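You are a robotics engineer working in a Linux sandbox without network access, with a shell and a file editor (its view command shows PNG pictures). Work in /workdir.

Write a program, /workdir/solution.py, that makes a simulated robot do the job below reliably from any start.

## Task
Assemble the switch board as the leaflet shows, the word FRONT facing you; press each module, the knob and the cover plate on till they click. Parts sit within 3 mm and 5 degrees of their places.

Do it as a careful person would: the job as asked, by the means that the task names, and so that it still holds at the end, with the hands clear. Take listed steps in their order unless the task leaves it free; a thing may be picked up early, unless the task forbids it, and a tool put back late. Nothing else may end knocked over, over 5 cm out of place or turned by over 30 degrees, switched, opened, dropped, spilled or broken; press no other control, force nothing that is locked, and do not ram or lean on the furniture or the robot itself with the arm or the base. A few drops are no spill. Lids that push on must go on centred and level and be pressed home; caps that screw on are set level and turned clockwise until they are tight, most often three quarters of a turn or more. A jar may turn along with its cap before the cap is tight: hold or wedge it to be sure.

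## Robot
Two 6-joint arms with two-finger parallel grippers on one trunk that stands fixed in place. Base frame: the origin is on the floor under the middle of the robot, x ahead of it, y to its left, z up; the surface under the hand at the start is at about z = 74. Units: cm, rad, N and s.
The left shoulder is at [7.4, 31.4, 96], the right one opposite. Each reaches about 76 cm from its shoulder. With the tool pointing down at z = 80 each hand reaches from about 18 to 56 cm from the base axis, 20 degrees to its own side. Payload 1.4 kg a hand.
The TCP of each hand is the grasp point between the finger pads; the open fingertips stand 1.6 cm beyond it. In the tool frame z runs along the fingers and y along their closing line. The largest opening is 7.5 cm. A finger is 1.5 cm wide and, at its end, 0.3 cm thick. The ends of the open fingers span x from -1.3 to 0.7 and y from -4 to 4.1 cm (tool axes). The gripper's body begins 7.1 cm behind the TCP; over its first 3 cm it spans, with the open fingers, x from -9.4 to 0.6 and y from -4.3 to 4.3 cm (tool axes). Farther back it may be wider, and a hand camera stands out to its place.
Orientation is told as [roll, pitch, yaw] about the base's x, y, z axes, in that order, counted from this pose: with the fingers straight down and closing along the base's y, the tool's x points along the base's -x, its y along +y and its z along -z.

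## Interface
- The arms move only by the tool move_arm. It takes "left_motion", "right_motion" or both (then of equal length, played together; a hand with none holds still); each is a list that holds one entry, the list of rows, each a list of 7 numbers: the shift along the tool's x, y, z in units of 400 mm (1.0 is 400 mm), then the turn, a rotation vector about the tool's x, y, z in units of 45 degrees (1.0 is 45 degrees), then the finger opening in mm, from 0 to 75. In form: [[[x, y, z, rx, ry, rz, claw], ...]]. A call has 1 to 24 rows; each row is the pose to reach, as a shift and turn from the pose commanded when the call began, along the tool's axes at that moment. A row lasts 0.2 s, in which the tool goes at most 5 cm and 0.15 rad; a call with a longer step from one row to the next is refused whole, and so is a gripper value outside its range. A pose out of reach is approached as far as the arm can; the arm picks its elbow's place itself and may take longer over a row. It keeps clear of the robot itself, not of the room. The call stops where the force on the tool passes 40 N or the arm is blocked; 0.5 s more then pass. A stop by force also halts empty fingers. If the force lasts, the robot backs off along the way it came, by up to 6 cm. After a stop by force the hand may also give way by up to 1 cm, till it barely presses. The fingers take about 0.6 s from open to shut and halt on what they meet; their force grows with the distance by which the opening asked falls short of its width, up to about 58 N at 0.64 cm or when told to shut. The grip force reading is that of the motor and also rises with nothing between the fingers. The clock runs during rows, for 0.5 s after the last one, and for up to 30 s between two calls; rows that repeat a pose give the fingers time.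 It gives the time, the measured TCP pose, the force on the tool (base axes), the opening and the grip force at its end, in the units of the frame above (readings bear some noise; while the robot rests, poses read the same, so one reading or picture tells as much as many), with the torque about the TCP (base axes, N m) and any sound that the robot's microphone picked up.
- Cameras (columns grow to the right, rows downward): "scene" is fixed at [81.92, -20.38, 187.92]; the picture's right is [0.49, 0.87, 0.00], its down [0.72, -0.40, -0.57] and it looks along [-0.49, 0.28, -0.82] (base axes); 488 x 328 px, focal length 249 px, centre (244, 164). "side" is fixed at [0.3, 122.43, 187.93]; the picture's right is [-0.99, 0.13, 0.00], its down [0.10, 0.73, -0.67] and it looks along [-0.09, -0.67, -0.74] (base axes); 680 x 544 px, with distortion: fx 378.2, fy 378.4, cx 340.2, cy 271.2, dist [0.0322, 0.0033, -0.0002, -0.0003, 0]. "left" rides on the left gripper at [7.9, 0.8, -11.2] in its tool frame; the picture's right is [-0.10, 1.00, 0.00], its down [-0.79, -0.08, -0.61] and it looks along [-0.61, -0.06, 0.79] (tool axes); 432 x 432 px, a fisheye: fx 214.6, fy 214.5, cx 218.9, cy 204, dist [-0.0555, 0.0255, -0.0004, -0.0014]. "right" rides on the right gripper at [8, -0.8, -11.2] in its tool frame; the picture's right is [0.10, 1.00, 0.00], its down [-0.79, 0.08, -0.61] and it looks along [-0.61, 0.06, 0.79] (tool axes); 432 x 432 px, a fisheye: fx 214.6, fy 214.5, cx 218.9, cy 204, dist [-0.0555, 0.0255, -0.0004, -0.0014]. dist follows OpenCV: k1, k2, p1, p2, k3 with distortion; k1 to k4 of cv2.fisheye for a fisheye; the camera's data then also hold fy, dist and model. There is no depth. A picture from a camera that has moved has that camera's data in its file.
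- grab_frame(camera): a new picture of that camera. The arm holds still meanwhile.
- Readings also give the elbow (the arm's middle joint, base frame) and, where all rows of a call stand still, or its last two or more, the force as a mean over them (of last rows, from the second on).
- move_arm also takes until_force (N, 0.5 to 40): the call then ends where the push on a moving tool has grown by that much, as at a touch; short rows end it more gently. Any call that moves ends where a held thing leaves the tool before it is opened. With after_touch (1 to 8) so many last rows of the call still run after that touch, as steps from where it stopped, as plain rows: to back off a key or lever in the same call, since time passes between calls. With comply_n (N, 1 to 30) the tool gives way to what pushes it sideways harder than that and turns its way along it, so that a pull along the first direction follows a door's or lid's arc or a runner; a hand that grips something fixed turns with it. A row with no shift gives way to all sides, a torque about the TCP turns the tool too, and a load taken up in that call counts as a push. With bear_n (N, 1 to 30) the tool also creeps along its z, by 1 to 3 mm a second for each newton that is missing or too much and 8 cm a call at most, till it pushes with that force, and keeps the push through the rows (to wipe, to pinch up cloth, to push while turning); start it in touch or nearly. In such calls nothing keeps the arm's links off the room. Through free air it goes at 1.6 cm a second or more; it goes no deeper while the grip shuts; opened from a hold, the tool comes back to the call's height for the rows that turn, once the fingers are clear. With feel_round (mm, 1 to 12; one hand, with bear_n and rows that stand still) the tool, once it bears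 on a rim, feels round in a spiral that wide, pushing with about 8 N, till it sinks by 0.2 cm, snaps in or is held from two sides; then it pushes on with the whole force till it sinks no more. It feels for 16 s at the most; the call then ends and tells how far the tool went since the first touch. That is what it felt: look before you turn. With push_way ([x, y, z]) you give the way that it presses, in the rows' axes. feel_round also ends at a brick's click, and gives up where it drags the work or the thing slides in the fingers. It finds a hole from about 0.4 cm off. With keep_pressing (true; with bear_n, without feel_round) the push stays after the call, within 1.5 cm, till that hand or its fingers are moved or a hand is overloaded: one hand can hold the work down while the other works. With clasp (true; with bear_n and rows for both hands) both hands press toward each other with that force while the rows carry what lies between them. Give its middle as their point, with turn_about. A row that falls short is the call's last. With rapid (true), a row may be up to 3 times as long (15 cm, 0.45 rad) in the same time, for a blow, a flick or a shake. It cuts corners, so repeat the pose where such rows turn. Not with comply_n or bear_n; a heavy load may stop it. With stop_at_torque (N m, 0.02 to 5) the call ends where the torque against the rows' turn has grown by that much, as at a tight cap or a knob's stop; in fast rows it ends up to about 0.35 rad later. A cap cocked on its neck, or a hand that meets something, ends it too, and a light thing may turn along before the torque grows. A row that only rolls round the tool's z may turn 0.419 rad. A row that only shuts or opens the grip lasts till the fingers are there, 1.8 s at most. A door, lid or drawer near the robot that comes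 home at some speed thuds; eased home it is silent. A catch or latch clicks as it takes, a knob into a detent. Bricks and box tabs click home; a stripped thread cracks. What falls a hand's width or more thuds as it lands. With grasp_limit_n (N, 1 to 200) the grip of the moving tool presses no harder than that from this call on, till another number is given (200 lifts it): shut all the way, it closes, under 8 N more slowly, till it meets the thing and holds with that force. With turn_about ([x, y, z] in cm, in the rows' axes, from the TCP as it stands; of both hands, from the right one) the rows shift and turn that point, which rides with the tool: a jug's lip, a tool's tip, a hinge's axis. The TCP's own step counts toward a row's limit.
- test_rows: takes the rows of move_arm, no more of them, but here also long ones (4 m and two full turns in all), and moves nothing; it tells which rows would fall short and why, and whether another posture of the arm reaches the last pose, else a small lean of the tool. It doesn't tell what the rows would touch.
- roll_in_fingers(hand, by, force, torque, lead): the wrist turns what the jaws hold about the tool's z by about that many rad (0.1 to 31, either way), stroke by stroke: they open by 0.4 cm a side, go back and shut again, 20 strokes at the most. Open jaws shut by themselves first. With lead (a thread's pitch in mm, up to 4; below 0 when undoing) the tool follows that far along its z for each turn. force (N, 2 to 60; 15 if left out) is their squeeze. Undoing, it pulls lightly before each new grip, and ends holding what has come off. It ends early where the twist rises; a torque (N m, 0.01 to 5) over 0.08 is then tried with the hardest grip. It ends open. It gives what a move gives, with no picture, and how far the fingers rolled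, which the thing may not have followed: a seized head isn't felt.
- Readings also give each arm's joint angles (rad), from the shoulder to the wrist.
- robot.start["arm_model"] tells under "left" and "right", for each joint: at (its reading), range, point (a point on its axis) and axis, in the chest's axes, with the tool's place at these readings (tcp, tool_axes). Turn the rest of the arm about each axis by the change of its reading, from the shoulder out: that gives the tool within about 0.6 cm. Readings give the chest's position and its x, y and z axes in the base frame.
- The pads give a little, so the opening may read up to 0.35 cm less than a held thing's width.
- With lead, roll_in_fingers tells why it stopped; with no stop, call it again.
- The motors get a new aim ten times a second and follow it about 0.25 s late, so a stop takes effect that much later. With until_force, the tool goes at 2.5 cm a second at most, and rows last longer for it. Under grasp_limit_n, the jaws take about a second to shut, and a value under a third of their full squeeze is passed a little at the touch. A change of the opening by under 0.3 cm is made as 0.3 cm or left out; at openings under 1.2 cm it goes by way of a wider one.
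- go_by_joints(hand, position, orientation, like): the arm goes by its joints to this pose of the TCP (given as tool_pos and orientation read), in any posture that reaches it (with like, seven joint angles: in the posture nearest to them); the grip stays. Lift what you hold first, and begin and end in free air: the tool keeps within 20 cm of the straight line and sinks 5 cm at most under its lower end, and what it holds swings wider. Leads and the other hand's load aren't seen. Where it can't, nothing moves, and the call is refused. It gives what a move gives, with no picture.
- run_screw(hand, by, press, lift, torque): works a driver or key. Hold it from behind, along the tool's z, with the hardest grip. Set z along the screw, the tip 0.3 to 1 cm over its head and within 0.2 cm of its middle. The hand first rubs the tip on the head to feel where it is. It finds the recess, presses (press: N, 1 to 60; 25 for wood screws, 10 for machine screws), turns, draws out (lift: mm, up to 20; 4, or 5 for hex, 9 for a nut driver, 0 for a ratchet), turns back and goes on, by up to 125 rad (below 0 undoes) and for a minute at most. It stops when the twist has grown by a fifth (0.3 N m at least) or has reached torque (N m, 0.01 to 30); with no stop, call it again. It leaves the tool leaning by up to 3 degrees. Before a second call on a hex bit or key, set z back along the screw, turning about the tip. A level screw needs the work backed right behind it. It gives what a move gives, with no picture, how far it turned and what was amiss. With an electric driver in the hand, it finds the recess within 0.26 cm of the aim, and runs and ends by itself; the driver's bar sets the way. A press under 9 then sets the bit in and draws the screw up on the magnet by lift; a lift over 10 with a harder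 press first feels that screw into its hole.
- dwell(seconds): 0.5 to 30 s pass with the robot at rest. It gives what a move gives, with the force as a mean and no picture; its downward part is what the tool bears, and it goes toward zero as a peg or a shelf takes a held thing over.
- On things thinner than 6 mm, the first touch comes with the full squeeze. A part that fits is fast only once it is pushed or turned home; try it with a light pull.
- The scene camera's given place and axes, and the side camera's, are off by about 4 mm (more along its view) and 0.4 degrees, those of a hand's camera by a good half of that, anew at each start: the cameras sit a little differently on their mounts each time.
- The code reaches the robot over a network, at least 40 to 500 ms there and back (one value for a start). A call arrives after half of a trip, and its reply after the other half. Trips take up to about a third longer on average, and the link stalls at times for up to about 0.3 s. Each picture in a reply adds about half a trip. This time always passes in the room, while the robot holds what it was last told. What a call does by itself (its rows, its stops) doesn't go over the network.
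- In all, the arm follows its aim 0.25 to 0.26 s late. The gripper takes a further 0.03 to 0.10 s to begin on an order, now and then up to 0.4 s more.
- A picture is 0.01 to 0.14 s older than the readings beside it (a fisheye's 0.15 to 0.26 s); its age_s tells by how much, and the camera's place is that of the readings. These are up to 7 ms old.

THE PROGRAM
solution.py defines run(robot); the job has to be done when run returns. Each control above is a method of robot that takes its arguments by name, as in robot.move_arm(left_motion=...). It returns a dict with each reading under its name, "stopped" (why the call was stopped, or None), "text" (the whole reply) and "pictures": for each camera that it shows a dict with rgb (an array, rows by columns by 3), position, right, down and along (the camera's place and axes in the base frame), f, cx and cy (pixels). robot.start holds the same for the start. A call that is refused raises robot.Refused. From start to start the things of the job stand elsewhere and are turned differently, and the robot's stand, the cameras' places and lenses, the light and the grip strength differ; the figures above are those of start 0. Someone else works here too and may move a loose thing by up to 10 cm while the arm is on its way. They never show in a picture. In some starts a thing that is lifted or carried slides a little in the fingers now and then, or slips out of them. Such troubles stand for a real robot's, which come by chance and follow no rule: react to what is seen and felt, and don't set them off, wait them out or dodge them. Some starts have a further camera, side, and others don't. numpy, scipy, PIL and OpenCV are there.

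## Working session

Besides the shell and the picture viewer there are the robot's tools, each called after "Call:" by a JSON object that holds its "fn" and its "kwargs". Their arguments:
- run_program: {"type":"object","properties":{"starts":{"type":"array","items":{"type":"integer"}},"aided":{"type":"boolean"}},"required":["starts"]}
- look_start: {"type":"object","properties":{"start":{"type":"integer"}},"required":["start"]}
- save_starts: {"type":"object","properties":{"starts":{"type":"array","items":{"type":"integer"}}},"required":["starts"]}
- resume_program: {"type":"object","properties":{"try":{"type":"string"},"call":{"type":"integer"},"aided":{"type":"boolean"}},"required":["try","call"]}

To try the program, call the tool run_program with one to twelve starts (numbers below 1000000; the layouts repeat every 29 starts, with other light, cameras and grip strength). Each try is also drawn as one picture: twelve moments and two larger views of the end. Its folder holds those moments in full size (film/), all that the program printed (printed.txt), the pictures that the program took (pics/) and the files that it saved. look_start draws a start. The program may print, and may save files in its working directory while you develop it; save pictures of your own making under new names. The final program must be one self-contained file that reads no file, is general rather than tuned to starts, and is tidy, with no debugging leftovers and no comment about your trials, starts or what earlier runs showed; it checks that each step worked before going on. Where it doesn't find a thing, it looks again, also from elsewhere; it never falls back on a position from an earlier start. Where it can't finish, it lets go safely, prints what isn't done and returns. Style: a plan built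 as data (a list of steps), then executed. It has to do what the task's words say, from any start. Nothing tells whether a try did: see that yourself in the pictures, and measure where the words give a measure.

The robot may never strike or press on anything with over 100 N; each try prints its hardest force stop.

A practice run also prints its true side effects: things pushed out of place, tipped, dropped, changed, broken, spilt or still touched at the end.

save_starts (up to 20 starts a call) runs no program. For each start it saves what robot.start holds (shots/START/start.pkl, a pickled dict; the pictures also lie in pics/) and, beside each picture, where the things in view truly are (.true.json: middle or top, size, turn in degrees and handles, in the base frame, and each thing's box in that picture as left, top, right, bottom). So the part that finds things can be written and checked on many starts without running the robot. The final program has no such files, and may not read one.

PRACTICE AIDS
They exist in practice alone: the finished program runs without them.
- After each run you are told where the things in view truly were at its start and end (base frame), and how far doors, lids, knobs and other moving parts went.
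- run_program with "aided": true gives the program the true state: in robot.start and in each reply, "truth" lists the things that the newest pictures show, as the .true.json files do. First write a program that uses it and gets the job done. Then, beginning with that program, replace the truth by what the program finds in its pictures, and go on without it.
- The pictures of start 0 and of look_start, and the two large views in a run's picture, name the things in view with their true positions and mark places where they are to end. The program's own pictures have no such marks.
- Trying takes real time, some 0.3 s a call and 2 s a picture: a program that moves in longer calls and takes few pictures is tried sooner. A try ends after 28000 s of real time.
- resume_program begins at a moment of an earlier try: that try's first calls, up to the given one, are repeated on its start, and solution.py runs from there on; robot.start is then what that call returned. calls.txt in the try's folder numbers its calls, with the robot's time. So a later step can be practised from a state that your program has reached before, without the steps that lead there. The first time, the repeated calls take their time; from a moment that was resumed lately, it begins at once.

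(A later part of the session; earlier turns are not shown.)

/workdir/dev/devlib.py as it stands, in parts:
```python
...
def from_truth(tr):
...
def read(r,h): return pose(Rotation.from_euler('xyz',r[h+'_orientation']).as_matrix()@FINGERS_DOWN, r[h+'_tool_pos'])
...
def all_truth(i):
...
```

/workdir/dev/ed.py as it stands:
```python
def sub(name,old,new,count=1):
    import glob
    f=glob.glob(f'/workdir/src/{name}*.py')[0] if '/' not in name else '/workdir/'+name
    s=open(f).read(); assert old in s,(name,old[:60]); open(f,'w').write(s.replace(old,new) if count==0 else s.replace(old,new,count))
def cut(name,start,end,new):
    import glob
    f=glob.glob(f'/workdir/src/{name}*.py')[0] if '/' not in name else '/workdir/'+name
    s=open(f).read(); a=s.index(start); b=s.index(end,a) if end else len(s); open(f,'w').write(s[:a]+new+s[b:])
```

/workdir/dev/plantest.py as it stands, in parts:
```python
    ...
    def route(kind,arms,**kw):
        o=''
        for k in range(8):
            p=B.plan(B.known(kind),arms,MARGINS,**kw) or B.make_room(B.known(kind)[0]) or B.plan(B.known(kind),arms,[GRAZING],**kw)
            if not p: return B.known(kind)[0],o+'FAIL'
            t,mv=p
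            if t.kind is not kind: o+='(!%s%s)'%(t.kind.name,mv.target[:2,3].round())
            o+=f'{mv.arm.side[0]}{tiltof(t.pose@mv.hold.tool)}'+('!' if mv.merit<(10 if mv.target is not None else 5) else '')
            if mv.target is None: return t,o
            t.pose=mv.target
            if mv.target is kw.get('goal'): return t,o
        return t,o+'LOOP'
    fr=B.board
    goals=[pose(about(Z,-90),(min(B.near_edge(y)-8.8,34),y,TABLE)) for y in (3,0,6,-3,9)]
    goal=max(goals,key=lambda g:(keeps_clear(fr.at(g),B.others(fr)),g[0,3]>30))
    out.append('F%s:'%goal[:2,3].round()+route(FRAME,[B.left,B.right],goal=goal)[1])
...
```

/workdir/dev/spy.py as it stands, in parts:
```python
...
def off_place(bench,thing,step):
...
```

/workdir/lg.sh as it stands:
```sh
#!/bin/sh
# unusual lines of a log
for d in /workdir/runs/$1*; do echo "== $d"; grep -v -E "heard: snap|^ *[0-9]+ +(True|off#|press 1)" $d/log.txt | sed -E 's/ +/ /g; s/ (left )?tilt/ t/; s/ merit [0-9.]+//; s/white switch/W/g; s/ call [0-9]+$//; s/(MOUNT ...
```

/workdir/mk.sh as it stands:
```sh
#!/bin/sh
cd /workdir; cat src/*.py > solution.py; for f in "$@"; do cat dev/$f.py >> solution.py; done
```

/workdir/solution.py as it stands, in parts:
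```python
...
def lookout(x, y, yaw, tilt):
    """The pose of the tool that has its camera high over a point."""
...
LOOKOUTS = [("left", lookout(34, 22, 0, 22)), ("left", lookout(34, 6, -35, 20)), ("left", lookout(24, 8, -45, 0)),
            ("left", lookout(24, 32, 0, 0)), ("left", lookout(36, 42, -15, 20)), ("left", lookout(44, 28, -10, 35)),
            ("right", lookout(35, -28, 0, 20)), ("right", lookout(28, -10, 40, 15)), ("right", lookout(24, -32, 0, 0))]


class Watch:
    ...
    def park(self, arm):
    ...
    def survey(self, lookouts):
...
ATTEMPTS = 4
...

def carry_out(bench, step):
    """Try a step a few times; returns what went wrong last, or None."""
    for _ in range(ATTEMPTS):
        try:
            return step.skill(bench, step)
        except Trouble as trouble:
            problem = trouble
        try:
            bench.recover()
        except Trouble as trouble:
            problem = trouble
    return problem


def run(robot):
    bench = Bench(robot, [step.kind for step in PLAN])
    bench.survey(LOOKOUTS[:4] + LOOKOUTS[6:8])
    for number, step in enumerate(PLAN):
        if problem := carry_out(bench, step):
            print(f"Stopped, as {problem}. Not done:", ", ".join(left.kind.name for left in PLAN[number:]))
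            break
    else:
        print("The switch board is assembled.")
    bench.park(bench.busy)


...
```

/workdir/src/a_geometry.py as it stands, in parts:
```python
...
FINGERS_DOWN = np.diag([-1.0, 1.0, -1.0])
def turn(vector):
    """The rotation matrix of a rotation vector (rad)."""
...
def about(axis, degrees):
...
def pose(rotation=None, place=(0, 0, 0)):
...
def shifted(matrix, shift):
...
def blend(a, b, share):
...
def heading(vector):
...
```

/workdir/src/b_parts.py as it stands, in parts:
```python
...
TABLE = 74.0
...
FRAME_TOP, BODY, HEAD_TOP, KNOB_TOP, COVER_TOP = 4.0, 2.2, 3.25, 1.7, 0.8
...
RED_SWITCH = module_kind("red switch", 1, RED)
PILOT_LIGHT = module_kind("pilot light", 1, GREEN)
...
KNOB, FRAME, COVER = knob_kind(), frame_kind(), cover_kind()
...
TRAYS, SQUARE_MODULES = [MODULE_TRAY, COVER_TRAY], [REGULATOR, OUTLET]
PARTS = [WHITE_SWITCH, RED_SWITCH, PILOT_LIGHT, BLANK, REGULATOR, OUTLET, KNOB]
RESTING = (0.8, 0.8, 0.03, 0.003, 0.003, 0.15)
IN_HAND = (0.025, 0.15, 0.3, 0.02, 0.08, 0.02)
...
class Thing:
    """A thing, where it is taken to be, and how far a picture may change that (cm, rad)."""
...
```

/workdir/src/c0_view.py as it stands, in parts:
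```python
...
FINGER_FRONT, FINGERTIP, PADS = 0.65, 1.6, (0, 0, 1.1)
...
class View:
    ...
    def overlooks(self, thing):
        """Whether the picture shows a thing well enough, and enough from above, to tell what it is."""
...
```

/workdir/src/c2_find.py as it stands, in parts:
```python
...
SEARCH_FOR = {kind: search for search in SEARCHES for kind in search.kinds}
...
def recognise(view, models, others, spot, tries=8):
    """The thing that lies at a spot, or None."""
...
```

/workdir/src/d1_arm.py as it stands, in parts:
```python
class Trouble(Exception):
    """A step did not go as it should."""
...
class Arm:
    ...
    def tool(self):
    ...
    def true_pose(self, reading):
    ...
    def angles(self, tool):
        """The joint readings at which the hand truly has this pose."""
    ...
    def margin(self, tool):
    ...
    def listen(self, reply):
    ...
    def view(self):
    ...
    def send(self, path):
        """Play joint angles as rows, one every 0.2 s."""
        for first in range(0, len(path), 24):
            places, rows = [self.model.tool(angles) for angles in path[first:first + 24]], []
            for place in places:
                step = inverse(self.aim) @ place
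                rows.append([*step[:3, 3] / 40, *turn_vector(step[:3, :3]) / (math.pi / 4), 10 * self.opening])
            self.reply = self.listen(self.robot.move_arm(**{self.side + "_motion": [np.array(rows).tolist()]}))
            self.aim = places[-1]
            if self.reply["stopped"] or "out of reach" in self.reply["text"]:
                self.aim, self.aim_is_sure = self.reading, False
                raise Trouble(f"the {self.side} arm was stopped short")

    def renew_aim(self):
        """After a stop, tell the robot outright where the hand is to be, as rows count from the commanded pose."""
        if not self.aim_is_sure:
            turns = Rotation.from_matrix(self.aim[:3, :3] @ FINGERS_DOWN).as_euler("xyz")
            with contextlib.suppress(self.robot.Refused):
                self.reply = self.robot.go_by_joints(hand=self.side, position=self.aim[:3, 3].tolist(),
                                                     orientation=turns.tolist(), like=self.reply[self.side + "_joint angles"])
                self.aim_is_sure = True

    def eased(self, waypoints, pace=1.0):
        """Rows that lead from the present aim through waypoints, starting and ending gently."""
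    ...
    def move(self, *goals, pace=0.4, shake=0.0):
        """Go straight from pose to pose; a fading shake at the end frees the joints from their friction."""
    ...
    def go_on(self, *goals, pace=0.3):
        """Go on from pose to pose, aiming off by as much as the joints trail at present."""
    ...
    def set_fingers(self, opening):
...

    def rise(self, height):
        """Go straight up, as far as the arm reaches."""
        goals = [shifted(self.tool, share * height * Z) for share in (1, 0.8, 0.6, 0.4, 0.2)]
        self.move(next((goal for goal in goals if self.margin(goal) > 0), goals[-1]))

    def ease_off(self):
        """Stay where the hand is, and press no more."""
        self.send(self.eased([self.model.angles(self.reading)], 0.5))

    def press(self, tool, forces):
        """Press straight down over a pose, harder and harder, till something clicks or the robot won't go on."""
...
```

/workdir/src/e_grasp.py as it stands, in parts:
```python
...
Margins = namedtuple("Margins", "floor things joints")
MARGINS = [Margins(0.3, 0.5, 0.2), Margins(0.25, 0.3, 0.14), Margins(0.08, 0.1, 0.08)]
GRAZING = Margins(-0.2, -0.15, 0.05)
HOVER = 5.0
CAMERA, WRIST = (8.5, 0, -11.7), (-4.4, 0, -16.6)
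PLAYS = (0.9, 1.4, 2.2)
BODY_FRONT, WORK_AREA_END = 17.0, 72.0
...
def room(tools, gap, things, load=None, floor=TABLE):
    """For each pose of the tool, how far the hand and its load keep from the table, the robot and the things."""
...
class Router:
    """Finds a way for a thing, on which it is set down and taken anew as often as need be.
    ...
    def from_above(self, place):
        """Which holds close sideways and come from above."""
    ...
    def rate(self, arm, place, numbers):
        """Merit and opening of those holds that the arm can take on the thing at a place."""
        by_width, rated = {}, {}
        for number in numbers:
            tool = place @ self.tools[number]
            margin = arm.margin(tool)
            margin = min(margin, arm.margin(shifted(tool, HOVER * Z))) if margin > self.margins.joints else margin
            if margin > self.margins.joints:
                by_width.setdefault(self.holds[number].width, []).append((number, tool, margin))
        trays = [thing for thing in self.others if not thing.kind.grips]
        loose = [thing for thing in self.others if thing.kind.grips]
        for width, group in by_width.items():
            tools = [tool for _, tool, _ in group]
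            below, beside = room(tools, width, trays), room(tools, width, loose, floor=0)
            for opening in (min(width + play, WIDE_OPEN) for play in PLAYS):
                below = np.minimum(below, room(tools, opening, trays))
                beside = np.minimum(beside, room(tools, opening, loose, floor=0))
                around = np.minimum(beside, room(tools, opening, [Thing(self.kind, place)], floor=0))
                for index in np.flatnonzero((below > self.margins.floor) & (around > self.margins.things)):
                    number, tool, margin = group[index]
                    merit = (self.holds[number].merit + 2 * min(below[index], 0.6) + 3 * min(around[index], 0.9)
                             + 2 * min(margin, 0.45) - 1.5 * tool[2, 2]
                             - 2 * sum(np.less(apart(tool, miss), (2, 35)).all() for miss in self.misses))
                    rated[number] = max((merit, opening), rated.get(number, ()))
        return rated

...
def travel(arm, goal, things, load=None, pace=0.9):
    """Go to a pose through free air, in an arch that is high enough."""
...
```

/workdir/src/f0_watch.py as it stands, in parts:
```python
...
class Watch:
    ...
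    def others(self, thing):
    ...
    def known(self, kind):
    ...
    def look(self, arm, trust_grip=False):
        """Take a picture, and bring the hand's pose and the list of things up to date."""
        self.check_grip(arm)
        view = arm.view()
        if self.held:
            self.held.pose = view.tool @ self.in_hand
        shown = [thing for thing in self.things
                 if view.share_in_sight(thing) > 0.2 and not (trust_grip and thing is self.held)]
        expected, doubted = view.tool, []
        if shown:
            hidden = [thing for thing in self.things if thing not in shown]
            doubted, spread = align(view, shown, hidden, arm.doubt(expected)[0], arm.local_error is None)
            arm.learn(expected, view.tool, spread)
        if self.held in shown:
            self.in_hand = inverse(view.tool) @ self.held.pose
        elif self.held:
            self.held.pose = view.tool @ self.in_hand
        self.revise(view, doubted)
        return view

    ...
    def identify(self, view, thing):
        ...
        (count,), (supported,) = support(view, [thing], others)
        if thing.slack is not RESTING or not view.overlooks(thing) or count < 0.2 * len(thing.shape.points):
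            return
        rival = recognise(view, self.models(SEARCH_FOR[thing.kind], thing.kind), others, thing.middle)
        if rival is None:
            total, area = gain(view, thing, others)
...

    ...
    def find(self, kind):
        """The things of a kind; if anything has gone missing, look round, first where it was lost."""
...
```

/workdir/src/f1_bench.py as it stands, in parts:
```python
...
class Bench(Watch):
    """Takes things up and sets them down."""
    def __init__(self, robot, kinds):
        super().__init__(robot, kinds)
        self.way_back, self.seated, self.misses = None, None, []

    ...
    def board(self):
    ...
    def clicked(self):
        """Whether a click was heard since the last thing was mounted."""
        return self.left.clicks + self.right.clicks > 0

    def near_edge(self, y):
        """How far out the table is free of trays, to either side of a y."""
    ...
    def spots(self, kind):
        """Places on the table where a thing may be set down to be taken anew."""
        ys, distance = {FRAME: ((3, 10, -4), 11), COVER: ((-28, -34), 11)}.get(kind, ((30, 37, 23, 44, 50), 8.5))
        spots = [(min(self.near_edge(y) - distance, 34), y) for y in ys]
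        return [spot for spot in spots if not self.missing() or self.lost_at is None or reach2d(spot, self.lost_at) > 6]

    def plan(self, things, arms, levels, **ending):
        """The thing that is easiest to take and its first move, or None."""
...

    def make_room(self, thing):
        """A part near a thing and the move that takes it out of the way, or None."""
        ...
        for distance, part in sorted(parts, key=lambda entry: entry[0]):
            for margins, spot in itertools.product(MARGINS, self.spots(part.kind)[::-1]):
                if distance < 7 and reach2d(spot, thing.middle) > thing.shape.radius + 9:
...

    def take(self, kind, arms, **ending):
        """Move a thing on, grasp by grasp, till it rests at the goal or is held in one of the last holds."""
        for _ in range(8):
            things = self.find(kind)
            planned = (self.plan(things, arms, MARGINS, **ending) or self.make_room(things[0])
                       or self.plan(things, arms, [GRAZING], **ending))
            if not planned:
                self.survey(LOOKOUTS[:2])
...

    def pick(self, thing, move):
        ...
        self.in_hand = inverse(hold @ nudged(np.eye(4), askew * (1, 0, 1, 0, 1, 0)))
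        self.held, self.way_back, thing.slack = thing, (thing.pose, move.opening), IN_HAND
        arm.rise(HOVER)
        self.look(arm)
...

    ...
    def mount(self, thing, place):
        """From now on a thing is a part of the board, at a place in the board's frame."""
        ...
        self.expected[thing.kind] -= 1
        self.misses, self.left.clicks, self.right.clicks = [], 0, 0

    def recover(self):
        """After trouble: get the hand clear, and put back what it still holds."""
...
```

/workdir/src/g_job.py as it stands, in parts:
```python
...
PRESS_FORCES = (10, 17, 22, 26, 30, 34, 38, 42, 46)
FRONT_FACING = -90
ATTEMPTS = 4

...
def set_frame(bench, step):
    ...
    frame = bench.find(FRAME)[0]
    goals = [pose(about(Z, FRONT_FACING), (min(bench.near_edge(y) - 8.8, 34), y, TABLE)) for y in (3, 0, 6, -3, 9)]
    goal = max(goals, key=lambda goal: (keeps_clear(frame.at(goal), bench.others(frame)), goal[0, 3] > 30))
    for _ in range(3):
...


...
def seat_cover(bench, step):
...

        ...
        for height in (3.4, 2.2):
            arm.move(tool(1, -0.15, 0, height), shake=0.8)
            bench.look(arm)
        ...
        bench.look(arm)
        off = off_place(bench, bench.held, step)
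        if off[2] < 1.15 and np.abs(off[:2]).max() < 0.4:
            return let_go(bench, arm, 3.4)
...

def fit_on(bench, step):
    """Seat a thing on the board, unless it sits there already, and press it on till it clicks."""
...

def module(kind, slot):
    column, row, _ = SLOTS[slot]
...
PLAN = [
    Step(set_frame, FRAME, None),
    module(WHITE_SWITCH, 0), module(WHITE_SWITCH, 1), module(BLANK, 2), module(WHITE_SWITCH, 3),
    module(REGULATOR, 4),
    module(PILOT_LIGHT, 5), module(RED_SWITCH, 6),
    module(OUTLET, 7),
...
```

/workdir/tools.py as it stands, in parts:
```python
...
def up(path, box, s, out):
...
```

```bash
cd /workdir && cp -r src /tmp/src_ctx5 && cat > /tmp/e1.py <<'EOF'
exec(open('/workdir/dev/ed.py').read())
# arm
cut('d1','            self.reply = self.listen(self.robot.move_arm(','    def renew_aim','''            try:
                self.reply = self.listen(self.robot.move_arm(**{self.side + "_motion": [np.array(rows).tolist()]}))
            except self.robot.Refused as refusal:
                raise Trouble(f"a move of the {self.side} arm was refused") from refusal
            self.aim = places[-1]
            if self.reply["stopped"] or "out of reach" in self.reply["text"]:
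                self.aim, self.aim_is_sure = self.reading, False
                raise Trouble(f"the {self.side} arm was stopped short")

''')
cut('d1','    def rise(self','    def ease_off','''    def rise(self, height):
        """Go straight up, as nearly as the joints' ranges allow."""
        start, goal = self.true_pose(self.aim), shifted(self.tool, height * Z)
        way = [self.angles(blend(start, goal, share)) for share in (0.25, 0.5, 0.75, 1)]
        path = self.eased(np.clip(way, *(self.model.limits + (0.02, -0.02)).T), 0.4)
        self.send(path + path[-1:] * 2)

''')
# watch
sub('f0','''        if thing.slack is not RESTING or not view.overlooks(thing) or count < 0.2 * len(thing.shape.points):
            return
        rival = recognise(view, self.models(SEARCH_FOR[thing.kind], thing.kind), others, thing.middle)
''','''        if thing is self.held or not view.overlooks(thing) or count < 0.2 * len(thing.shape.points):
            return
        models = self.models(SEARCH_FOR[thing.kind], thing.kind)
        rival = recognise(view, models, others, thing.middle) if thing.slack is RESTING else None
''')
# bench
sub('f1','self.way_back, self.seated, self.misses = None, None, []','self.way_back, self.seated, self.misses, self.vain_presses = None, None, [], 0')
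sub('f1','{FRAME: ((3, 10, -4), 11)','{FRAME: ((7, 13, 1, -4), 11)')
sub('f1','''        for _ in range(8):
            things = self.find(kind)
''','''        if self.held:
            self.recover()
        for _ in range(8):
            things = [self.seated] if self.seated in self.things else self.find(kind)
''')
sub('f1','''        self.held, self.way_back, thing.slack = thing, (thing.pose, move.opening), IN_HAND
''','''        self.way_back = self.way_back if thing is self.seated else (thing.pose, move.opening)
        self.held, self.seated, thing.slack = thing, None, IN_HAND
''')
sub('f1','self.misses, self.left.clicks, self.right.clicks = [], 0, 0','self.misses, self.vain_presses, self.left.clicks, self.right.clicks = [], 0, 0, 0')
# job
sub('g','ATTEMPTS = 4','ATTEMPTS = 6')
sub('g','(min(bench.near_edge(y) - 8.8, 34), y, TABLE)) for y in (3, 0, 6, -3, 9)]','(min(bench.near_edge(y) - 8.8, 32), y, TABLE)) for y in (7, 5, 9, 3, 11)]')
sub('g','goal[0, 3] > 30))','goal[0, 3] > 29))')
cut('g','''            arm.move(tool(1, -0.15, 0, height)''','        off = off_place','''            arm.move(tool(1, -0.3, 0, height), shake=0.8)
            bench.look(arm)
        arm.go_on(tool(1, -0.3, 0, 1.8))
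        bench.look(arm)
        arm.move(tool(1, -0.3, 0, 0.9), tool(1, -0.3, 0.5, 0.7), tool(1, -0.3, -0.5, 0.6), tool(1, -0.3, 0, 0.6), pace=0.1, shake=0.6)
        arm.move(tool(1, 0.6, 0, 0.6), tool(0, 0.6, 0, 0.3), pace=0.1, shake=0.6)
        bench.look(arm)
''')
sub('g','np.abs(off[:2]).max() < 0.4','np.abs(off[:2]).max() < 0.5')
cut('g','def fit_on(','def module(','''def over_place(bench, step, x, y, z):
    """The pose of the tool that has the fingertips at a point near a step's place."""
    return bench.board.pose @ step.place @ pose(FINGERS_DOWN, (x, y, FINGERTIP + z))


def nudge_cover(bench, step):
    """Push a cover that is caught on the modules toward the middle, from each side in turn."""
    for arm, x, y in ((bench.left, 10.1, 0), (bench.right, 0, 9.05), (bench.right, 0, -9.05), (bench.right, -10.1, 0)):
        def beside(distance, z):
            return over_place(bench, step, x + distance * np.sign(x), y + distance * np.sign(y), z)

        facing = pose(about(Z, 180 if arm is bench.left else 0))
        if arm.margin(beside(1.5, 0) @ facing) > 0.05:
            arm.opening = 0
            bench.travel(arm, beside(1.5, 4.5) @ facing)
            bench.look(arm)
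            arm.move(beside(1.5, 0) @ facing, shake=0.5)
            arm.move(beside(-0.4, 0) @ facing, pace=0.1, shake=0.6)
            arm.move(beside(1.5, 0) @ facing, beside(1.5, 4.5) @ facing)


def fit_on(bench, step):
    """Seat a thing on the board and press it on till it clicks; if it won't, see to it and try again."""
    seat, arm, height, gap = {KNOB: (seat_knob, bench.left, KNOB_TOP, 1.0), COVER: (seat_cover, bench.right, COVER_TOP, 1.0)
                              }.get(step.kind, (seat_module, bench.left, HEAD_TOP, 1.6))
    if not bench.clicked():
        if bench.seated not in bench.things or bench.vain_presses > 1 and step.kind is not COVER:
            bench.vain_presses = 0
            seat(bench, step)
        else:
            if step.kind is COVER:
                nudge_cover(bench, step)
            bench.travel(arm, over_place(bench, step, 0, 0, height + 5))
            bench.look(arm)
    if not bench.clicked():
        arm.set_fingers(gap)
        arm.move(over_place(bench, step, 0, 0, height + off_place(bench, bench.seated, step)[2] + 0.5), shake=0.5)
        arm.press(over_place(bench, step, 0, 0, height), PRESS_FORCES)
        arm.rise(4)
    if not bench.clicked():
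        bench.vain_presses += 1
        bench.look(arm)
        raise Trouble(f"the {step.kind.name} did not click")
    bench.mount(bench.seated, step.place)
    bench.look(arm)


''')
sub('dev/plantest.py','(min(B.near_edge(y)-8.8,34),y,TABLE)) for y in (3,0,6,-3,9)]','(min(B.near_edge(y)-8.8,32),y,TABLE)) for y in (7,5,9,3,11)]')
sub('dev/plantest.py','g[0,3]>30','g[0,3]>29')
EOF
python /tmp/e1.py && ./mk.sh && cat dev/load.py && ls shots && python dev/plantest.py 22
```

```text
import glob
for f in sorted(glob.glob('/workdir/src/*.py'))+['/workdir/dev/devlib.py']: exec(compile(open(f).read(),f,'exec'))
import sys; sys.path.insert(0,'/workdir')
from tools import sheet
KINDS={k.name:k for k in NAMES.values()}
def looks(run):
    import os
    f=open((glob.glob(f'/workdir/runs/{run}*')[0] if not os.path.isdir(run) else run)+'/looks.pkl','rb'); out=[]
    while 1:
        try:
            out.append(pickle.load(f)); p=out[-1]['pic']
            if p['rgb'].ndim<3: p['rgb']=np.pad(cv2.imdecode(p['rgb'],1),((0,152),(0,0),(0,0)))
        except Exception: return out
def things_of(state):
    out=[]
    for n,p,s,so in state:
        t=Thing(KINDS[n],p.copy(),[x for x in (RESTING,IN_HAND,ANYHOW,s) if x==s][0]); out.append(t)
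        if so: t.shape=Shape([Solid(*x) for x in so],.3)
    return out
def six(M): return np.r_[M[:3,3],np.degrees(turn_vector(M[:3,:3]))]
def info(v,t,o):
    g,a=gain(v,t,o); return '%s@%s up%s sup %.2f gain %.2f area %d share %.2f rating %.0f'%(t.kind.name,t.middle.round(1),t.pose[2,:3].round(1),support(v,[t],o)[1][0],g/max(a,1),a,v.share_in_sight(t),rating(v,t,o)[0])
def view_of(l,key='tool2'): return View(l['pic'],l['mount'],l[key],l['gap'],l['wood'])
0
1
10
11
12
13
14
15
16
17
18
19
2
20
21
22
23
24
25
26
27
28
3
4
5
6
7
8
9
22 F[31.  7.]:r-10! pi:(!outlet[34. 50.])l-30!FAIL 21s
```

```bash
cd /workdir && cat > /tmp/e2.py <<'EOF'
exec(open('/workdir/dev/ed.py').read())
sub('f1','''        """Whether a click was heard since the last thing was mounted."""
        return self.left.clicks + self.right.clicks > 0''','''        """Whether the thing that sits on the board has clicked since it was picked up."""
        return self.seated is not None and self.left.clicks + self.right.clicks > 0''')
sub('f1','self.misses, self.vain_presses, self.left.clicks, self.right.clicks = [], 0, 0, 0','self.misses, self.vain_presses = [], 0')
sub('f1','''        self.held, self.seated, thing.slack = thing, None, IN_HAND
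''','''        self.held, self.seated, thing.slack = thing, None, IN_HAND
        self.left.clicks = self.right.clicks = 0
''')
EOF
python /tmp/e2.py; cat > /tmp/t22.py <<'EOF'
exec(open('dev/load.py').read())
np.set_printoptions(suppress=True,precision=2,linewidth=200)
class R: pass
st=22
r=R(); r.start=pickle.load(open(f'shots/{st}/start.pkl','rb')); B=Bench(r,[s.kind for s in PLAN])
B.things=from_truth(all_truth(st))
for t in B.things: print(t.kind.name,t.middle,t.pose[2,:3],round(heading(t.pose[:3,0])),round(heading(t.pose[:3,1])))
for t in B.known(PILOT_LIGHT)+B.known(KNOB):
  for arm in (B.left,B.right):
    R_=Router(t.kind,[o for o in B.others(t) if o.kind not in PARTS],[arm],GRAZING,[])
    n=np.flatnonzero(R_.from_above(t.pose)); rated=R_.rate(arm,t.pose,n)
    print(t.kind.name,arm.side,len(n),len(rated),[(round(math.degrees(math.asin((t.pose@R_.holds[k].tool)[2,0]))),R_.holds[k].width,round(heading((t.pose@R_.holds[k].tool)[:3,1])),round(v[0],1)) for k,v in sorted(rated.items(),key=lambda e:-e[1][0])[:14]])
EOF
python /tmp/t22.py
```

```text
frame [ 53.5 -10.2  76. ] [0. 0. 1.] 164 -106
white switch [52.8  19.8  75.97] [0. 0. 1.] -90 0
white switch [40.21 32.28 75.09] [1.   0.   0.09] -84 6
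blank [44.5   5.72 75.4 ] [1.   0.   0.09] 93 -177
white switch [52.8   7.8  75.97] [0. 0. 1.] -90 0
fan regulator [61.  24.8 76.5] [0. 0. 1.] -90 0
pilot light [61.7  11.38 75.4 ] [1.   0.   0.09] -89 1
red switch [49.59 12.22 75.49] [1.   0.   0.09] 96 -174
outlet [61.   16.3  75.98] [0. 0. 1.] -90 0
white switch [45.36 16.19 75.49] [1.   0.   0.09] -60 30
blank [49.71 27.82 75.4 ] [1.   0.   0.09] 77 167
knob [61.    7.8  75.21] [0. 0. 1.] -90 0
cover [ 53.3 -36.6  76.6] [0. 0. 1.] -88 2
cover tray [ 53.3 -36.6  74.7] [0. 0. 1.] -88 2
module tray [52.8 16.8 74.7] [0. 0. 1.] -90 0
pilot light left 72 4 [(-30, 3.35, 91, np.float64(4.8)), (-40, 3.35, 91, np.float64(4.8)), (-40, 3.35, 91, np.float64(4.5)), (-30, 3.35, 91, np.float64(4.4))]
pilot light right 72 0 []
knob left 648 40 [(-30, 2.7, 75, np.float64(5.5)), (-30, 2.7, 60, np.float64(5.5)), (-30, 2.7, 90, np.float64(5.3)), (-30, 2.7, 45, np.float64(5.3)), (-40, 2.7, 30, np.float64(5.2)), (-40, 2.7, 45, np.float64(5.2)), (-40, 2.7, 60, np.float64(5.2)), (-40, 2.7, 75, np.float64(5.2)), (-40, 2.7, 90, np.float64(5.2)), (-40, 2.7, 105, np.float64(5.2)), (-30, 2.7, 75, np.float64(5.1)), (-30, 2.7, 60, np.float64(5.1)), (-40, 2.7, 30, np.float64(5.1)), (-40, 2.7, 45, np.float64(5.1))]
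knob right 648 0 []
```

```bash
cd /workdir && cat > /tmp/e3.py <<'EOF'
exec(open('/workdir/dev/ed.py').read())
sub('f1','''        spots = [(min(self.near_edge(y) - distance, 34), y) for y in ys]
''','''        spots = [(min(self.near_edge(y) - distance, 34), y) for y in ys]
        spots += list(itertools.product((41, 48), (43, 50))) if kind in PARTS else []
''')
EOF
python /tmp/e3.py; (python dev/plantest.py 22 0 1 2 3 4 5 6 7 8 9 10 11 12 13 > /tmp/p1.txt 2>&1 &) ; timeout 560 python dev/plantest.py 14 15 16 17 18 19 20 21 23 24 25 26 27 28; sleep 5; cat /tmp/p1.txt
```

```text
14 F[32.  7.]:l-20! 4s
15 F[32.  7.]:l-30! wh:l30!l0 10s
16 F[32.  7.]:r-20l-10! 4s
17 F[32.  7.]:l-20! 1s
18 F[31.  7.]:r-20l-10! 3s
19 F[32.  7.]:r-20! 3s
20 F[31.  7.]:r-20! 3s
21 F[31.  7.]:l-20! 3s
23 F[32.  7.]:l-20! 1s
24 F[31.  7.]:l-20! wh:l-10l30!l0 bl:l0l30!l0 pi:l0l30!l0 13s
25 F[31.  7.]:r-20! 5s
26 F[31.  7.]:l-20l-10! 20s
27 F[31.  7.]:r-10! kn:l-40!l0 11s
28 F[31.  7.]:l-20! 1s
22 F[31.  7.]:r-10! pi:(!outlet[48. 50.])l-30!FAIL 38s
0 F[32.  7.]:l-30! 9s
1 F[32.  7.]:l-20! 3s
2 F[32.  7.]:r-10! 5s
3 F[31.  7.]:r-20l-10! 9s
4 F[30.  7.]:r-20! 11s
5 F[32.  7.]:r-10l-10! 6s
6 F[31.  7.]:r-20l-10! wh:l30!l0 5s
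7 F[32.  7.]:r-20! 6s
```

```bash
cd /workdir && sleep 30; tail -6 /tmp/p1.txt; cat >> /tmp/t22.py <<'EOF'
print()
B.known(FRAME)[0].pose=pose(about(Z,-90),(31,7,74))
B.things=[t for t in B.things if t.kind in (KNOB,PILOT_LIGHT,FRAME,*TRAYS,RED_SWITCH)]
t=B.known(KNOB)[0]
for m in MARGINS:
    R_=Router(t.kind,B.others(t),[B.left],m,[])
    n=np.flatnonzero(R_.from_above(t.pose)); rated=R_.rate(B.left,t.pose,n); print(m,len(rated),[(round(math.degrees(math.asin((t.pose@R_.holds[k].tool)[2,0]))),round(heading((t.pose@R_.holds[k].tool)[:3,1])),round(v[0],1)) for k,v in sorted(rated.items(),key=lambda e:-e[1][0])[:14]])
print(B.make_room(B.known(PILOT_LIGHT)[0]))
B.things=B.others(t)
t=B.known(PILOT_LIGHT)[0]
for m in (*MARGINS,GRAZING):
    R_=Router(t.kind,B.others(t),[B.left],m,[])
    n=np.flatnonzero(R_.from_above(t.pose)); rated=R_.rate(B.left,t.pose,n); print(m,len(rated),[(round(math.degrees(math.asin((t.pose@R_.holds[k].tool)[2,0]))),round(heading((t.pose@R_.holds[k].tool)[:3,1])),round(v[0],1)) for k,v in sorted(rated.items(),key=lambda e:-e[1][0])[:14]])
EOF
python /tmp/t22.py | tail -9 | cut -c1-400
```

```text
8 F[32.  7.]:r-10l-10! 5s
9 F[32.  7.]:l-20! 4s
10 F[32.  7.]:r-20! 4s
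11 F[32.  7.]:l-20! 3s
12 F[31.  7.]:l-20! 8s
13 F[32.  7.]:l-20! 2s

Margins(floor=0.3, things=0.5, joints=0.2) 0 []
Margins(floor=0.25, things=0.3, joints=0.14) 0 []
Margins(floor=0.08, things=0.1, joints=0.08) 0 []
None
Margins(floor=0.3, things=0.5, joints=0.2) 2 [(-30, 91, np.float64(4.8)), (-40, 91, np.float64(4.8))]
Margins(floor=0.25, things=0.3, joints=0.14) 2 [(-30, 91, np.float64(4.8)), (-40, 91, np.float64(4.8))]
Margins(floor=0.08, things=0.1, joints=0.08) 2 [(-30, 91, np.float64(4.8)), (-40, 91, np.float64(4.8))]
Margins(floor=-0.2, things=-0.15, joints=0.05) 4 [(-30, 91, np.float64(4.8)), (-40, 91, np.float64(4.8)), (-30, 91, np.float64(4.4)), (-40, 91, np.float64(4.3))]
```

```bash
cd /workdir && cat > /tmp/e4.py <<'EOF'
exec(open('/workdir/dev/ed.py').read())
sub('e_','GRAZING = Margins(-0.2, -0.15, 0.05)','GRAZING = [Margins(-0.2, -0.15, 0.05), Margins(-0.2, -0.5, 0.03)]')
sub('e_','PLAYS = (0.9, 1.4, 2.2)','PLAYS = (0.6, 0.9, 1.4, 2.2)')
sub('e_','''                around = np.minimum(beside, room(tools, opening, [Thing(self.kind, place)], floor=0))
                for index in np.flatnonzero((below > self.margins.floor) & (around > self.margins.things)):
''','''                own = room(tools, opening, [Thing(self.kind, place)], floor=0)
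                around = np.minimum(beside, own)
                for index in np.flatnonzero((below > self.margins.floor) & (around > self.margins.things) & (own > 0)):
''')
sub('f1','def make_room(self, thing):','def make_room(self, thing, levels):')
sub('f1','itertools.product(MARGINS, self.spots(part.kind)[::-1])','itertools.product(levels, self.spots(part.kind)[::-1])')
cut('f1','            planned = (self.plan(things','            if not planned','''            planned = (self.plan(things, arms, MARGINS, **ending) or self.make_room(things[0], MARGINS)
                       or self.plan(things, arms, GRAZING, **ending) or self.make_room(things[0], GRAZING))
''')
sub('dev/plantest.py','B.make_room(B.known(kind)[0]) or B.plan(B.known(kind),arms,[GRAZING],**kw)','B.make_room(B.known(kind)[0],MARGINS) or B.plan(B.known(kind),arms,GRAZING,**kw) or B.make_room(B.known(kind)[0],GRAZING)')
EOF
python /tmp/e4.py; python dev/plantest.py 22 27; ./mk.sh spy
```

```text
22 F[31.  7.]:r-10! pi:(!outlet[48. 50.])l-30!l-30!l30l0 44s
27 F[31.  7.]:r-10! kn:l-40!l0 8s
```

```bash
cd /workdir && cat > /tmp/e5.py <<'EOF'
exec(open('/workdir/dev/ed.py').read())
cut('g','def carry_out(',None,'''def carry_out(bench, step):
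    """Try a step a few times; returns what went wrong last, or None."""
    for _ in range(ATTEMPTS):
        try:
            return step.skill(bench, step)
        except Trouble as trouble:
            problem = trouble
        with contextlib.suppress(Trouble):
            bench.recover()
    return problem


def run(robot):
    bench = Bench(robot, [step.kind for step in PLAN])
    with contextlib.suppress(Trouble):
        bench.survey(FIRST_LOOKOUTS)
    for number, step in enumerate(PLAN):
        if problem := carry_out(bench, step):
            print(f"Stopped, as {problem}. Not done:", ", ".join(left.kind.name for left in PLAN[number:]))
            break
    else:
        print("The switch board is assembled.")
    with contextlib.suppress(Trouble):
        bench.park(bench.busy or bench.left)
''')
sub('f0','''lookout(24, -32, 0, 0))]
''','''lookout(24, -32, 0, 0))]
FIRST_LOOKOUTS = LOOKOUTS[:4] + LOOKOUTS[6:8]
''')
EOF
python /tmp/e5.py; ./mk.sh spy; python -c "import ast;ast.parse(open('solution.py').read())"
```

```text
(no output)
```

Call:
{"fn": "run_program", "kwargs": {"starts": [122,138,118,146]}}

```text
start 122: the program ran to its end; ended at 1435 s after 674 calls; force stops 0; side effects: none; picture: runs/025_start122/film.png
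truly, at the start (base frame, cm): switch board frame middle [56.3, -11.1, 76.0], turned 0.0 degrees; white switch module middle [51.1, 26.8, 75.5], turned -93.0 degrees; white switch module middle [44.6, 25.8, 76.1], turned -90.0 degrees; black blank module middle [44.6, 13.8, 76.0], turned -90.0 degrees; white switch module middle [60.9, 6.1, 75.5], turned -165.0 degrees; fan regulator module middle [61.0, 24.8, 76.5], turned -90.0 degrees; green pilot light module middle [43.5, 6.5, 75.4], turned 76.0 degrees; red switch module middle [52.1, 14.4, 75.5], turned 75.0 degrees; three-pin outlet module middle [61.0, 16.3, 76.0], turned -90.0 degrees; white switch module middle [44.6, 19.8, 76.1], turned -90.0 degrees; black blank module middle [53.3, 7.4, 75.4], turned -110.0 degrees; round fan knob middle [56.5, 32.2, 74.8], turned 157.0 degrees; brown cover plate middle [52.8, -37.3, 76.6], turned -96.0 degrees; yellow t-shirt middle [40.4, 66.7, 76.8], its own corners (two of the hem, then the upper outer ends) [[38.1, 61.6, 74.1], [32.6, 71.8, 74.2], [32.2, 71.1, 74.2], [45.1, 64.3, 74.1]], the middle of its top edge [46.2, 71.5, 74.5], 19% lying open; cover tray middle [52.8, -37.3, 75.1], turned -96.0 degrees; module tray middle [52.8, 16.8, 74.7], turned -90.0 degrees
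truly, at the end (base frame, cm): switch board frame middle [30.7, 6.0, 76.0], turned -91.0 degrees; white switch module middle [34.5, 4.8, 77.6], turned 89.0 degrees; white switch module middle [34.6, 9.3, 77.6], turned 89.0 degrees; black blank module middle [34.6, 7.1, 77.5], turned -91.0 degrees; white switch module middle [26.8, 2.7, 77.5], turned 89.0 degrees; fan regulator module middle [34.5, 1.4, 78.0], turned 90.0 degrees; green pilot light module middle [26.9, 11.7, 77.5], turned 89.0 degrees; red switch module middle [26.9, 9.4, 77.6], turned 89.0 degrees; three-pin outlet module middle [26.9, 6.0, 77.5], turned -91.0 degrees; white switch module middle [34.6, 11.6, 77.6], turned -91.0 degrees; black blank module middle [26.8, 0.4, 77.5], turned 89.0 degrees; round fan knob middle [34.5, 1.4, 80.0], turned -38.0 degrees; brown cover plate middle [30.7, 6.0, 78.4], turned -91.0 degrees; yellow t-shirt middle [40.4, 66.7, 76.8], its own corners (two of the hem, then the upper outer ends) [[38.1, 61.6, 74.1], [32.6, 71.8, 74.2], [32.2, 71.1, 74.2], [45.1, 64.3, 74.1]], the middle of its top edge [46.2, 71.5, 74.5], 19% lying open; cover tray middle [52.8, -37.3, 75.1], turned -96.0 degrees; module tray middle [52.8, 16.8, 74.7], turned -90.0 degrees
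The switch board is assembled.

start 138: the program ran to its end; ended at 1341 s after 733 calls; force stops 0; side effects: none; picture: runs/025_start138/film.png
truly, at the start (base frame, cm): switch board frame middle [53.5, -10.2, 76.0], turned 164.0 degrees; white switch module middle [52.8, 19.8, 76.1], turned -90.0 degrees; white switch module middle [40.2, 32.4, 75.1], turned -84.0 degrees; black blank module middle [44.5, 5.7, 75.4], turned 93.0 degrees; white switch module middle [52.8, 7.8, 76.1], turned -90.0 degrees; fan regulator module middle [61.0, 24.8, 76.5], turned -90.0 degrees; green pilot light module middle [61.7, 11.4, 75.4], turned -89.0 degrees; red switch module middle [49.6, 12.1, 75.5], turned 96.0 degrees; three-pin outlet module middle [61.0, 16.3, 76.0], turned -90.0 degrees; white switch module middle [45.3, 16.3, 75.5], turned -60.0 degrees; black blank module middle [49.7, 27.8, 75.4], turned 77.0 degrees; round fan knob middle [61.0, 7.8, 75.2], turned -90.0 degrees; brown cover plate middle [53.3, -36.6, 76.6], turned -88.0 degrees; yellow t-shirt middle [40.4, 66.7, 76.8], its own corners (two of the hem, then the upper outer ends) [[38.1, 61.6, 74.1], [32.6, 71.8, 74.2], [32.2, 71.1, 74.2], [45.1, 64.3, 74.1]], the middle of its top edge [46.2, 71.5, 74.5], 19% lying open; cover tray middle [53.3, -36.6, 75.1], turned -88.0 degrees; module tray middle [52.8, 16.8, 74.7], turned -90.0 degrees
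truly, at the end (base frame, cm): switch board frame middle [31.7, 6.5, 76.0], turned -90.0 degrees; white switch module middle [35.6, 12.1, 77.6], turned -91.0 degrees; white switch module middle [27.8, 3.1, 77.6], turned 90.0 degrees; black blank module middle [35.5, 7.6, 77.5], turned 90.0 degrees; white switch module middle [35.5, 5.3, 77.6], turned -90.0 degrees; fan regulator module middle [35.6, 2.0, 78.0], turned 90.0 degrees; green pilot light module middle [27.9, 12.1, 77.4], turned 90.0 degrees; red switch module middle [27.8, 9.9, 77.6], turned 90.0 degrees; three-pin outlet module middle [27.9, 6.5, 77.5], turned -90.0 degrees; white switch module middle [35.5, 9.8, 77.6], turned 90.0 degrees; black blank module middle [27.8, 0.9, 77.5], turned 90.0 degrees; round fan knob middle [35.6, 2.0, 80.0], turned -127.0 degrees; brown cover plate middle [31.7, 6.5, 78.4], turned -91.0 degrees; yellow t-shirt middle [40.4, 66.7, 76.8], its own corners (two of the hem, then the upper outer ends) [[38.1, 61.6, 74.1], [32.6, 71.8, 74.2], [32.2, 71.1, 74.2], [45.1, 64.3, 74.1]], the middle of its top edge [46.2, 71.5, 74.5], 19% lying open; cover tray middle [53.3, -36.6, 75.1], turned -88.0 degrees; module tray middle [52.8, 16.8, 74.7], turned -90.0 degrees
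The switch board is assembled.

start 118: the program ran to its end; ended at 1220 s after 682 calls; force stops 0; side effects: none; picture: runs/025_start118/film.png
truly, at the start (base frame, cm): switch board frame middle [53.0, -7.8, 76.0], turned -81.0 degrees; white switch module middle [49.9, 26.6, 75.5], turned -4.0 degrees; white switch module middle [45.1, 26.6, 76.1], turned -91.0 degrees; black blank module middle [60.8, 10.5, 75.4], turned 107.0 degrees; white switch module middle [49.0, 7.5, 75.5], turned -24.0 degrees; fan regulator module middle [60.3, 24.1, 76.5], turned -74.0 degrees; green pilot light module middle [46.5, 14.4, 75.4], turned -24.0 degrees; red switch module middle [53.2, 16.7, 75.5], turned -66.0 degrees; three-pin outlet module middle [61.3, 16.7, 76.0], turned -91.0 degrees; white switch module middle [44.9, 20.6, 76.1], turned -91.0 degrees; black blank module middle [43.4, 9.0, 75.4], turned 70.0 degrees; round fan knob middle [62.7, 5.4, 75.2], turned 159.0 degrees; brown cover plate middle [52.7, -33.4, 76.6], turned -88.0 degrees; yellow t-shirt middle [40.4, 66.7, 76.8], its own corners (two of the hem, then the upper outer ends) [[38.1, 61.6, 74.1], [32.6, 71.8, 74.2], [32.2, 71.1, 74.2], [45.1, 64.3, 74.1]], the middle of its top edge [46.2, 71.5, 74.5], 19% lying open; cover tray middle [52.7, -33.4, 75.1], turned -88.0 degrees
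truly, at the end (base frame, cm): switch board frame middle [31.2, 6.4, 76.0], turned -91.0 degrees; white switch module middle [35.1, 5.2, 77.6], turned 88.0 degrees; white switch module middle [35.2, 9.7, 77.6], turned 89.0 degrees; black blank module middle [27.3, 0.9, 77.4], turned 88.0 degrees; white switch module middle [27.4, 3.1, 77.6], turned 89.0 degrees; fan regulator module middle [35.0, 1.9, 78.0], turned 89.0 degrees; green pilot light module middle [27.6, 12.1, 77.5], turned 89.0 degrees; red switch module middle [27.4, 9.9, 77.6], turned 88.0 degrees; three-pin outlet module middle [27.4, 6.5, 77.5], turned -92.0 degrees; white switch module middle [35.3, 12.0, 77.6], turned -91.0 degrees; black blank module middle [35.2, 7.5, 77.5], turned 89.0 degrees; round fan knob middle [35.0, 1.9, 80.0], turned 127.0 degrees; brown cover plate middle [31.2, 6.4, 78.4], turned 88.0 degrees; yellow t-shirt middle [40.4, 66.7, 76.8], its own corners (two of the hem, then the upper outer ends) [[38.1, 61.6, 74.1], [32.6, 71.8, 74.2], [32.2, 71.1, 74.2], [45.1, 64.3, 74.1]], the middle of its top edge [46.2, 71.5, 74.5], 19% lying open; cover tray middle [52.7, -33.4, 75.1], turned -88.0 degrees; module tray middle [53.1, 17.4, 74.7], turned -91.0 degrees
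The switch board is assembled.

start 146: the program ran to its end; ended at 1215 s after 618 calls; force stops 0; side effects: none; picture: runs/025_start146/film.png
truly, at the start (base frame, cm): switch board frame middle [46.1, -3.1, 76.0], turned 177.0 degrees; white switch module middle [52.8, 24.8, 76.1], turned -90.0 degrees; white switch module middle [44.6, 30.8, 76.1], turned -90.0 degrees; black blank module middle [41.7, 39.0, 75.0], turned 104.0 degrees; white switch module middle [50.7, 11.3, 75.5], turned 79.0 degrees; fan regulator module middle [61.0, 29.8, 76.5], turned -90.0 degrees; green pilot light module middle [44.6, 12.8, 76.0], turned -90.0 degrees; red switch module middle [52.8, 18.8, 76.1], turned -90.0 degrees; three-pin outlet module middle [61.0, 21.3, 76.0], turned -90.0 degrees; white switch module middle [47.9, 17.8, 75.5], turned 13.0 degrees; black blank module middle [43.3, 23.3, 75.4], turned -98.0 degrees; round fan knob middle [62.8, 13.4, 75.2], turned -36.0 degrees; brown cover plate middle [52.5, -29.3, 76.6], turned -87.0 degrees; module tray middle [52.8, 21.8, 74.7], turned -90.0 degrees; cover tray middle [52.5, -29.3, 75.1], turned -87.0 degrees
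truly, at the end (base frame, cm): switch board frame middle [30.4, 6.3, 76.0], turned -90.0 degrees; white switch module middle [34.2, 9.7, 77.6], turned 90.0 degrees; white switch module middle [34.2, 11.9, 77.5], turned 90.0 degrees; black blank module middle [34.2, 7.4, 77.4], turned 90.0 degrees; white switch module middle [34.2, 5.2, 77.5], turned 90.0 degrees; fan regulator module middle [34.3, 1.8, 78.0], turned 90.0 degrees; green pilot light module middle [26.5, 11.9, 77.5], turned -90.0 degrees; red switch module middle [26.5, 9.7, 77.5], turned 90.0 degrees; three-pin outlet module middle [26.6, 6.3, 77.5], turned -90.0 degrees; white switch module middle [26.6, 2.9, 77.5], turned 90.0 degrees; black blank module middle [26.6, 0.7, 77.5], turned 90.0 degrees; round fan knob middle [34.3, 1.8, 80.0], turned 54.0 degrees; brown cover plate middle [30.4, 6.3, 78.4], turned -90.0 degrees; cover tray middle [52.5, -29.3, 75.1], turned -87.0 degrees; yellow t-shirt middle [40.4, 71.7, 76.8], its own corners (two of the hem, then the upper outer ends) [[38.1, 66.6, 74.1], [32.6, 76.8, 74.2], [32.2, 76.1, 74.2], [45.1, 69.3, 74.1]], the middle of its top edge [46.2, 76.5, 74.5], 19% lying open; module tray middle [52.8, 21.8, 74.7], turned -90.0 degrees
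The switch board is assembled.
```

```bash
cd /workdir; ls runs/025_start122; cat runs/025_start122/printed.txt | head -5; ./lg.sh 025 'TROUBLE|RECOVER|False|call [0-9]+ |look#|END|press 0|MOUNT cover' 170 | cut -c1-170
```

```text
calls.txt
film
film.png
log.txt
looks.pkl
pics
printed.txt
solution.py
The switch board is assembled.
== /workdir/runs/025_start118
 8 look#0 hand 0.0 0.2 +frame[53. -9.] +W[50. 26.] +fan regulator[60. 24.] +blank[43. 9.] +W[49. 7.] +pilot light[46. 14.] +outlet[61. 16.] +red switch[53. 16.] +W[45. 26
 33 look#4 hand 0.2 0.9 +cover[ 53. -34.]
1212 MOUNT cover  [ 31.04 6.17 -91.05] #222
1220 END cpu 72
== /workdir/runs/025_start122
 8 look#0 hand 0.0 0.1 +pilot light[43. 6.] +outlet[61. 16.] +fan regulator[61. 24.] +W[51. 27.] +red switch[52. 14.] +W[45. 26.] +W[60. 5.] +W[44. 20.] +blank[44. 14.] +
 20 look#1 hand 0.4 1.8 +frame[ 55. -12.]
 36 look#4 hand 0.2 0.5 +cover[ 53. -37.]
 107 look#16 hand 0.2 0.5 -pilot light[43. 6.] +pilot light[43. 8.]
 565 look#88 hand 0.1 0.4 -pilot light[32. 30.]
 565 False 6.69 
 574 look#89 hand 0.1 0.2 +pilot light[32. 30.]
1326 call 635 stopped in row 4 (right hand): the arm was blocked (hand on something outside); the commanded pose is now the measured one ['stopped in row 4 (right hand): 
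1326 TROUBLE the right arm was stopped short
1328 press 0 7 [ 0.24 0.16 -0.76 -0.05 0.63 -0.02]
1330 TROUBLE the cover did not click
1330 RECOVER #206
1427 MOUNT cover  [ 30.66 5.97 -90.43] #210
1435 END cpu 70
== /workdir/runs/025_start138
 8 look#0 hand 0.1 0.2 +W[45. 16.] +W[41. 32.] +fan regulator[62. 24.] +fan regulator[62. 15.] +red switch[49. 12.] +blank[44. 5.] +blank[50. 28.] +W[52. 7.] +W[53. 19.] 
 23 look#1 hand 0.6 1.0 -fan regulator[62. 15.] +outlet[61. 15.] +frame[ 52. -11.]
 38 look#4 hand 0.2 0.8 +cover[ 54. -37.]
 584 look#103 hand 0.1 0.1 -knob[61. 7.] +knob[61. 5.]
 584 False 4.0 
1235 TROUBLE the cover won't go over the modules
1235 RECOVER #226
1333 MOUNT cover  [ 31.46 6.24 -91.28] #241
1341 END cpu 117
== /workdir/runs/025_start146
 8 look#0 hand 0.1 0.1 +frame[46. -4.] +W[48. 18.] +outlet[62. 21.] +blank[42. 39.] +blank[44. 23.] +fan regulator[62. 29.] +W[51. 11.] +W[45. 31.] +pilot light[45. 13.] 
 35 look#4 hand 0.1 0.2 -frame[46. -3.] +frame[45. -2.] +cover[ 53. -29.]
 42 look#5 hand 0.3 1.1 -W[48. 17.] -W[51. 11.] -pilot light[45. 13.] -red switch[53. 18.] +W[47. 19.] +W[50. 12.] +pilot light[44. 14.] +red switch[52. 20.]
 94 look#13 hand 0.3 0.8 -W[47. 19.] -red switch[52. 20.] +W[48. 18.] +red switch[53. 19.]
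 163 look#22 hand 0.2 1.0 -W[50. 12.] +W[51. 11.]
1206 MOUNT cover  [ 30.61 6.22 -89.11] #197
1214 END cpu 64
```

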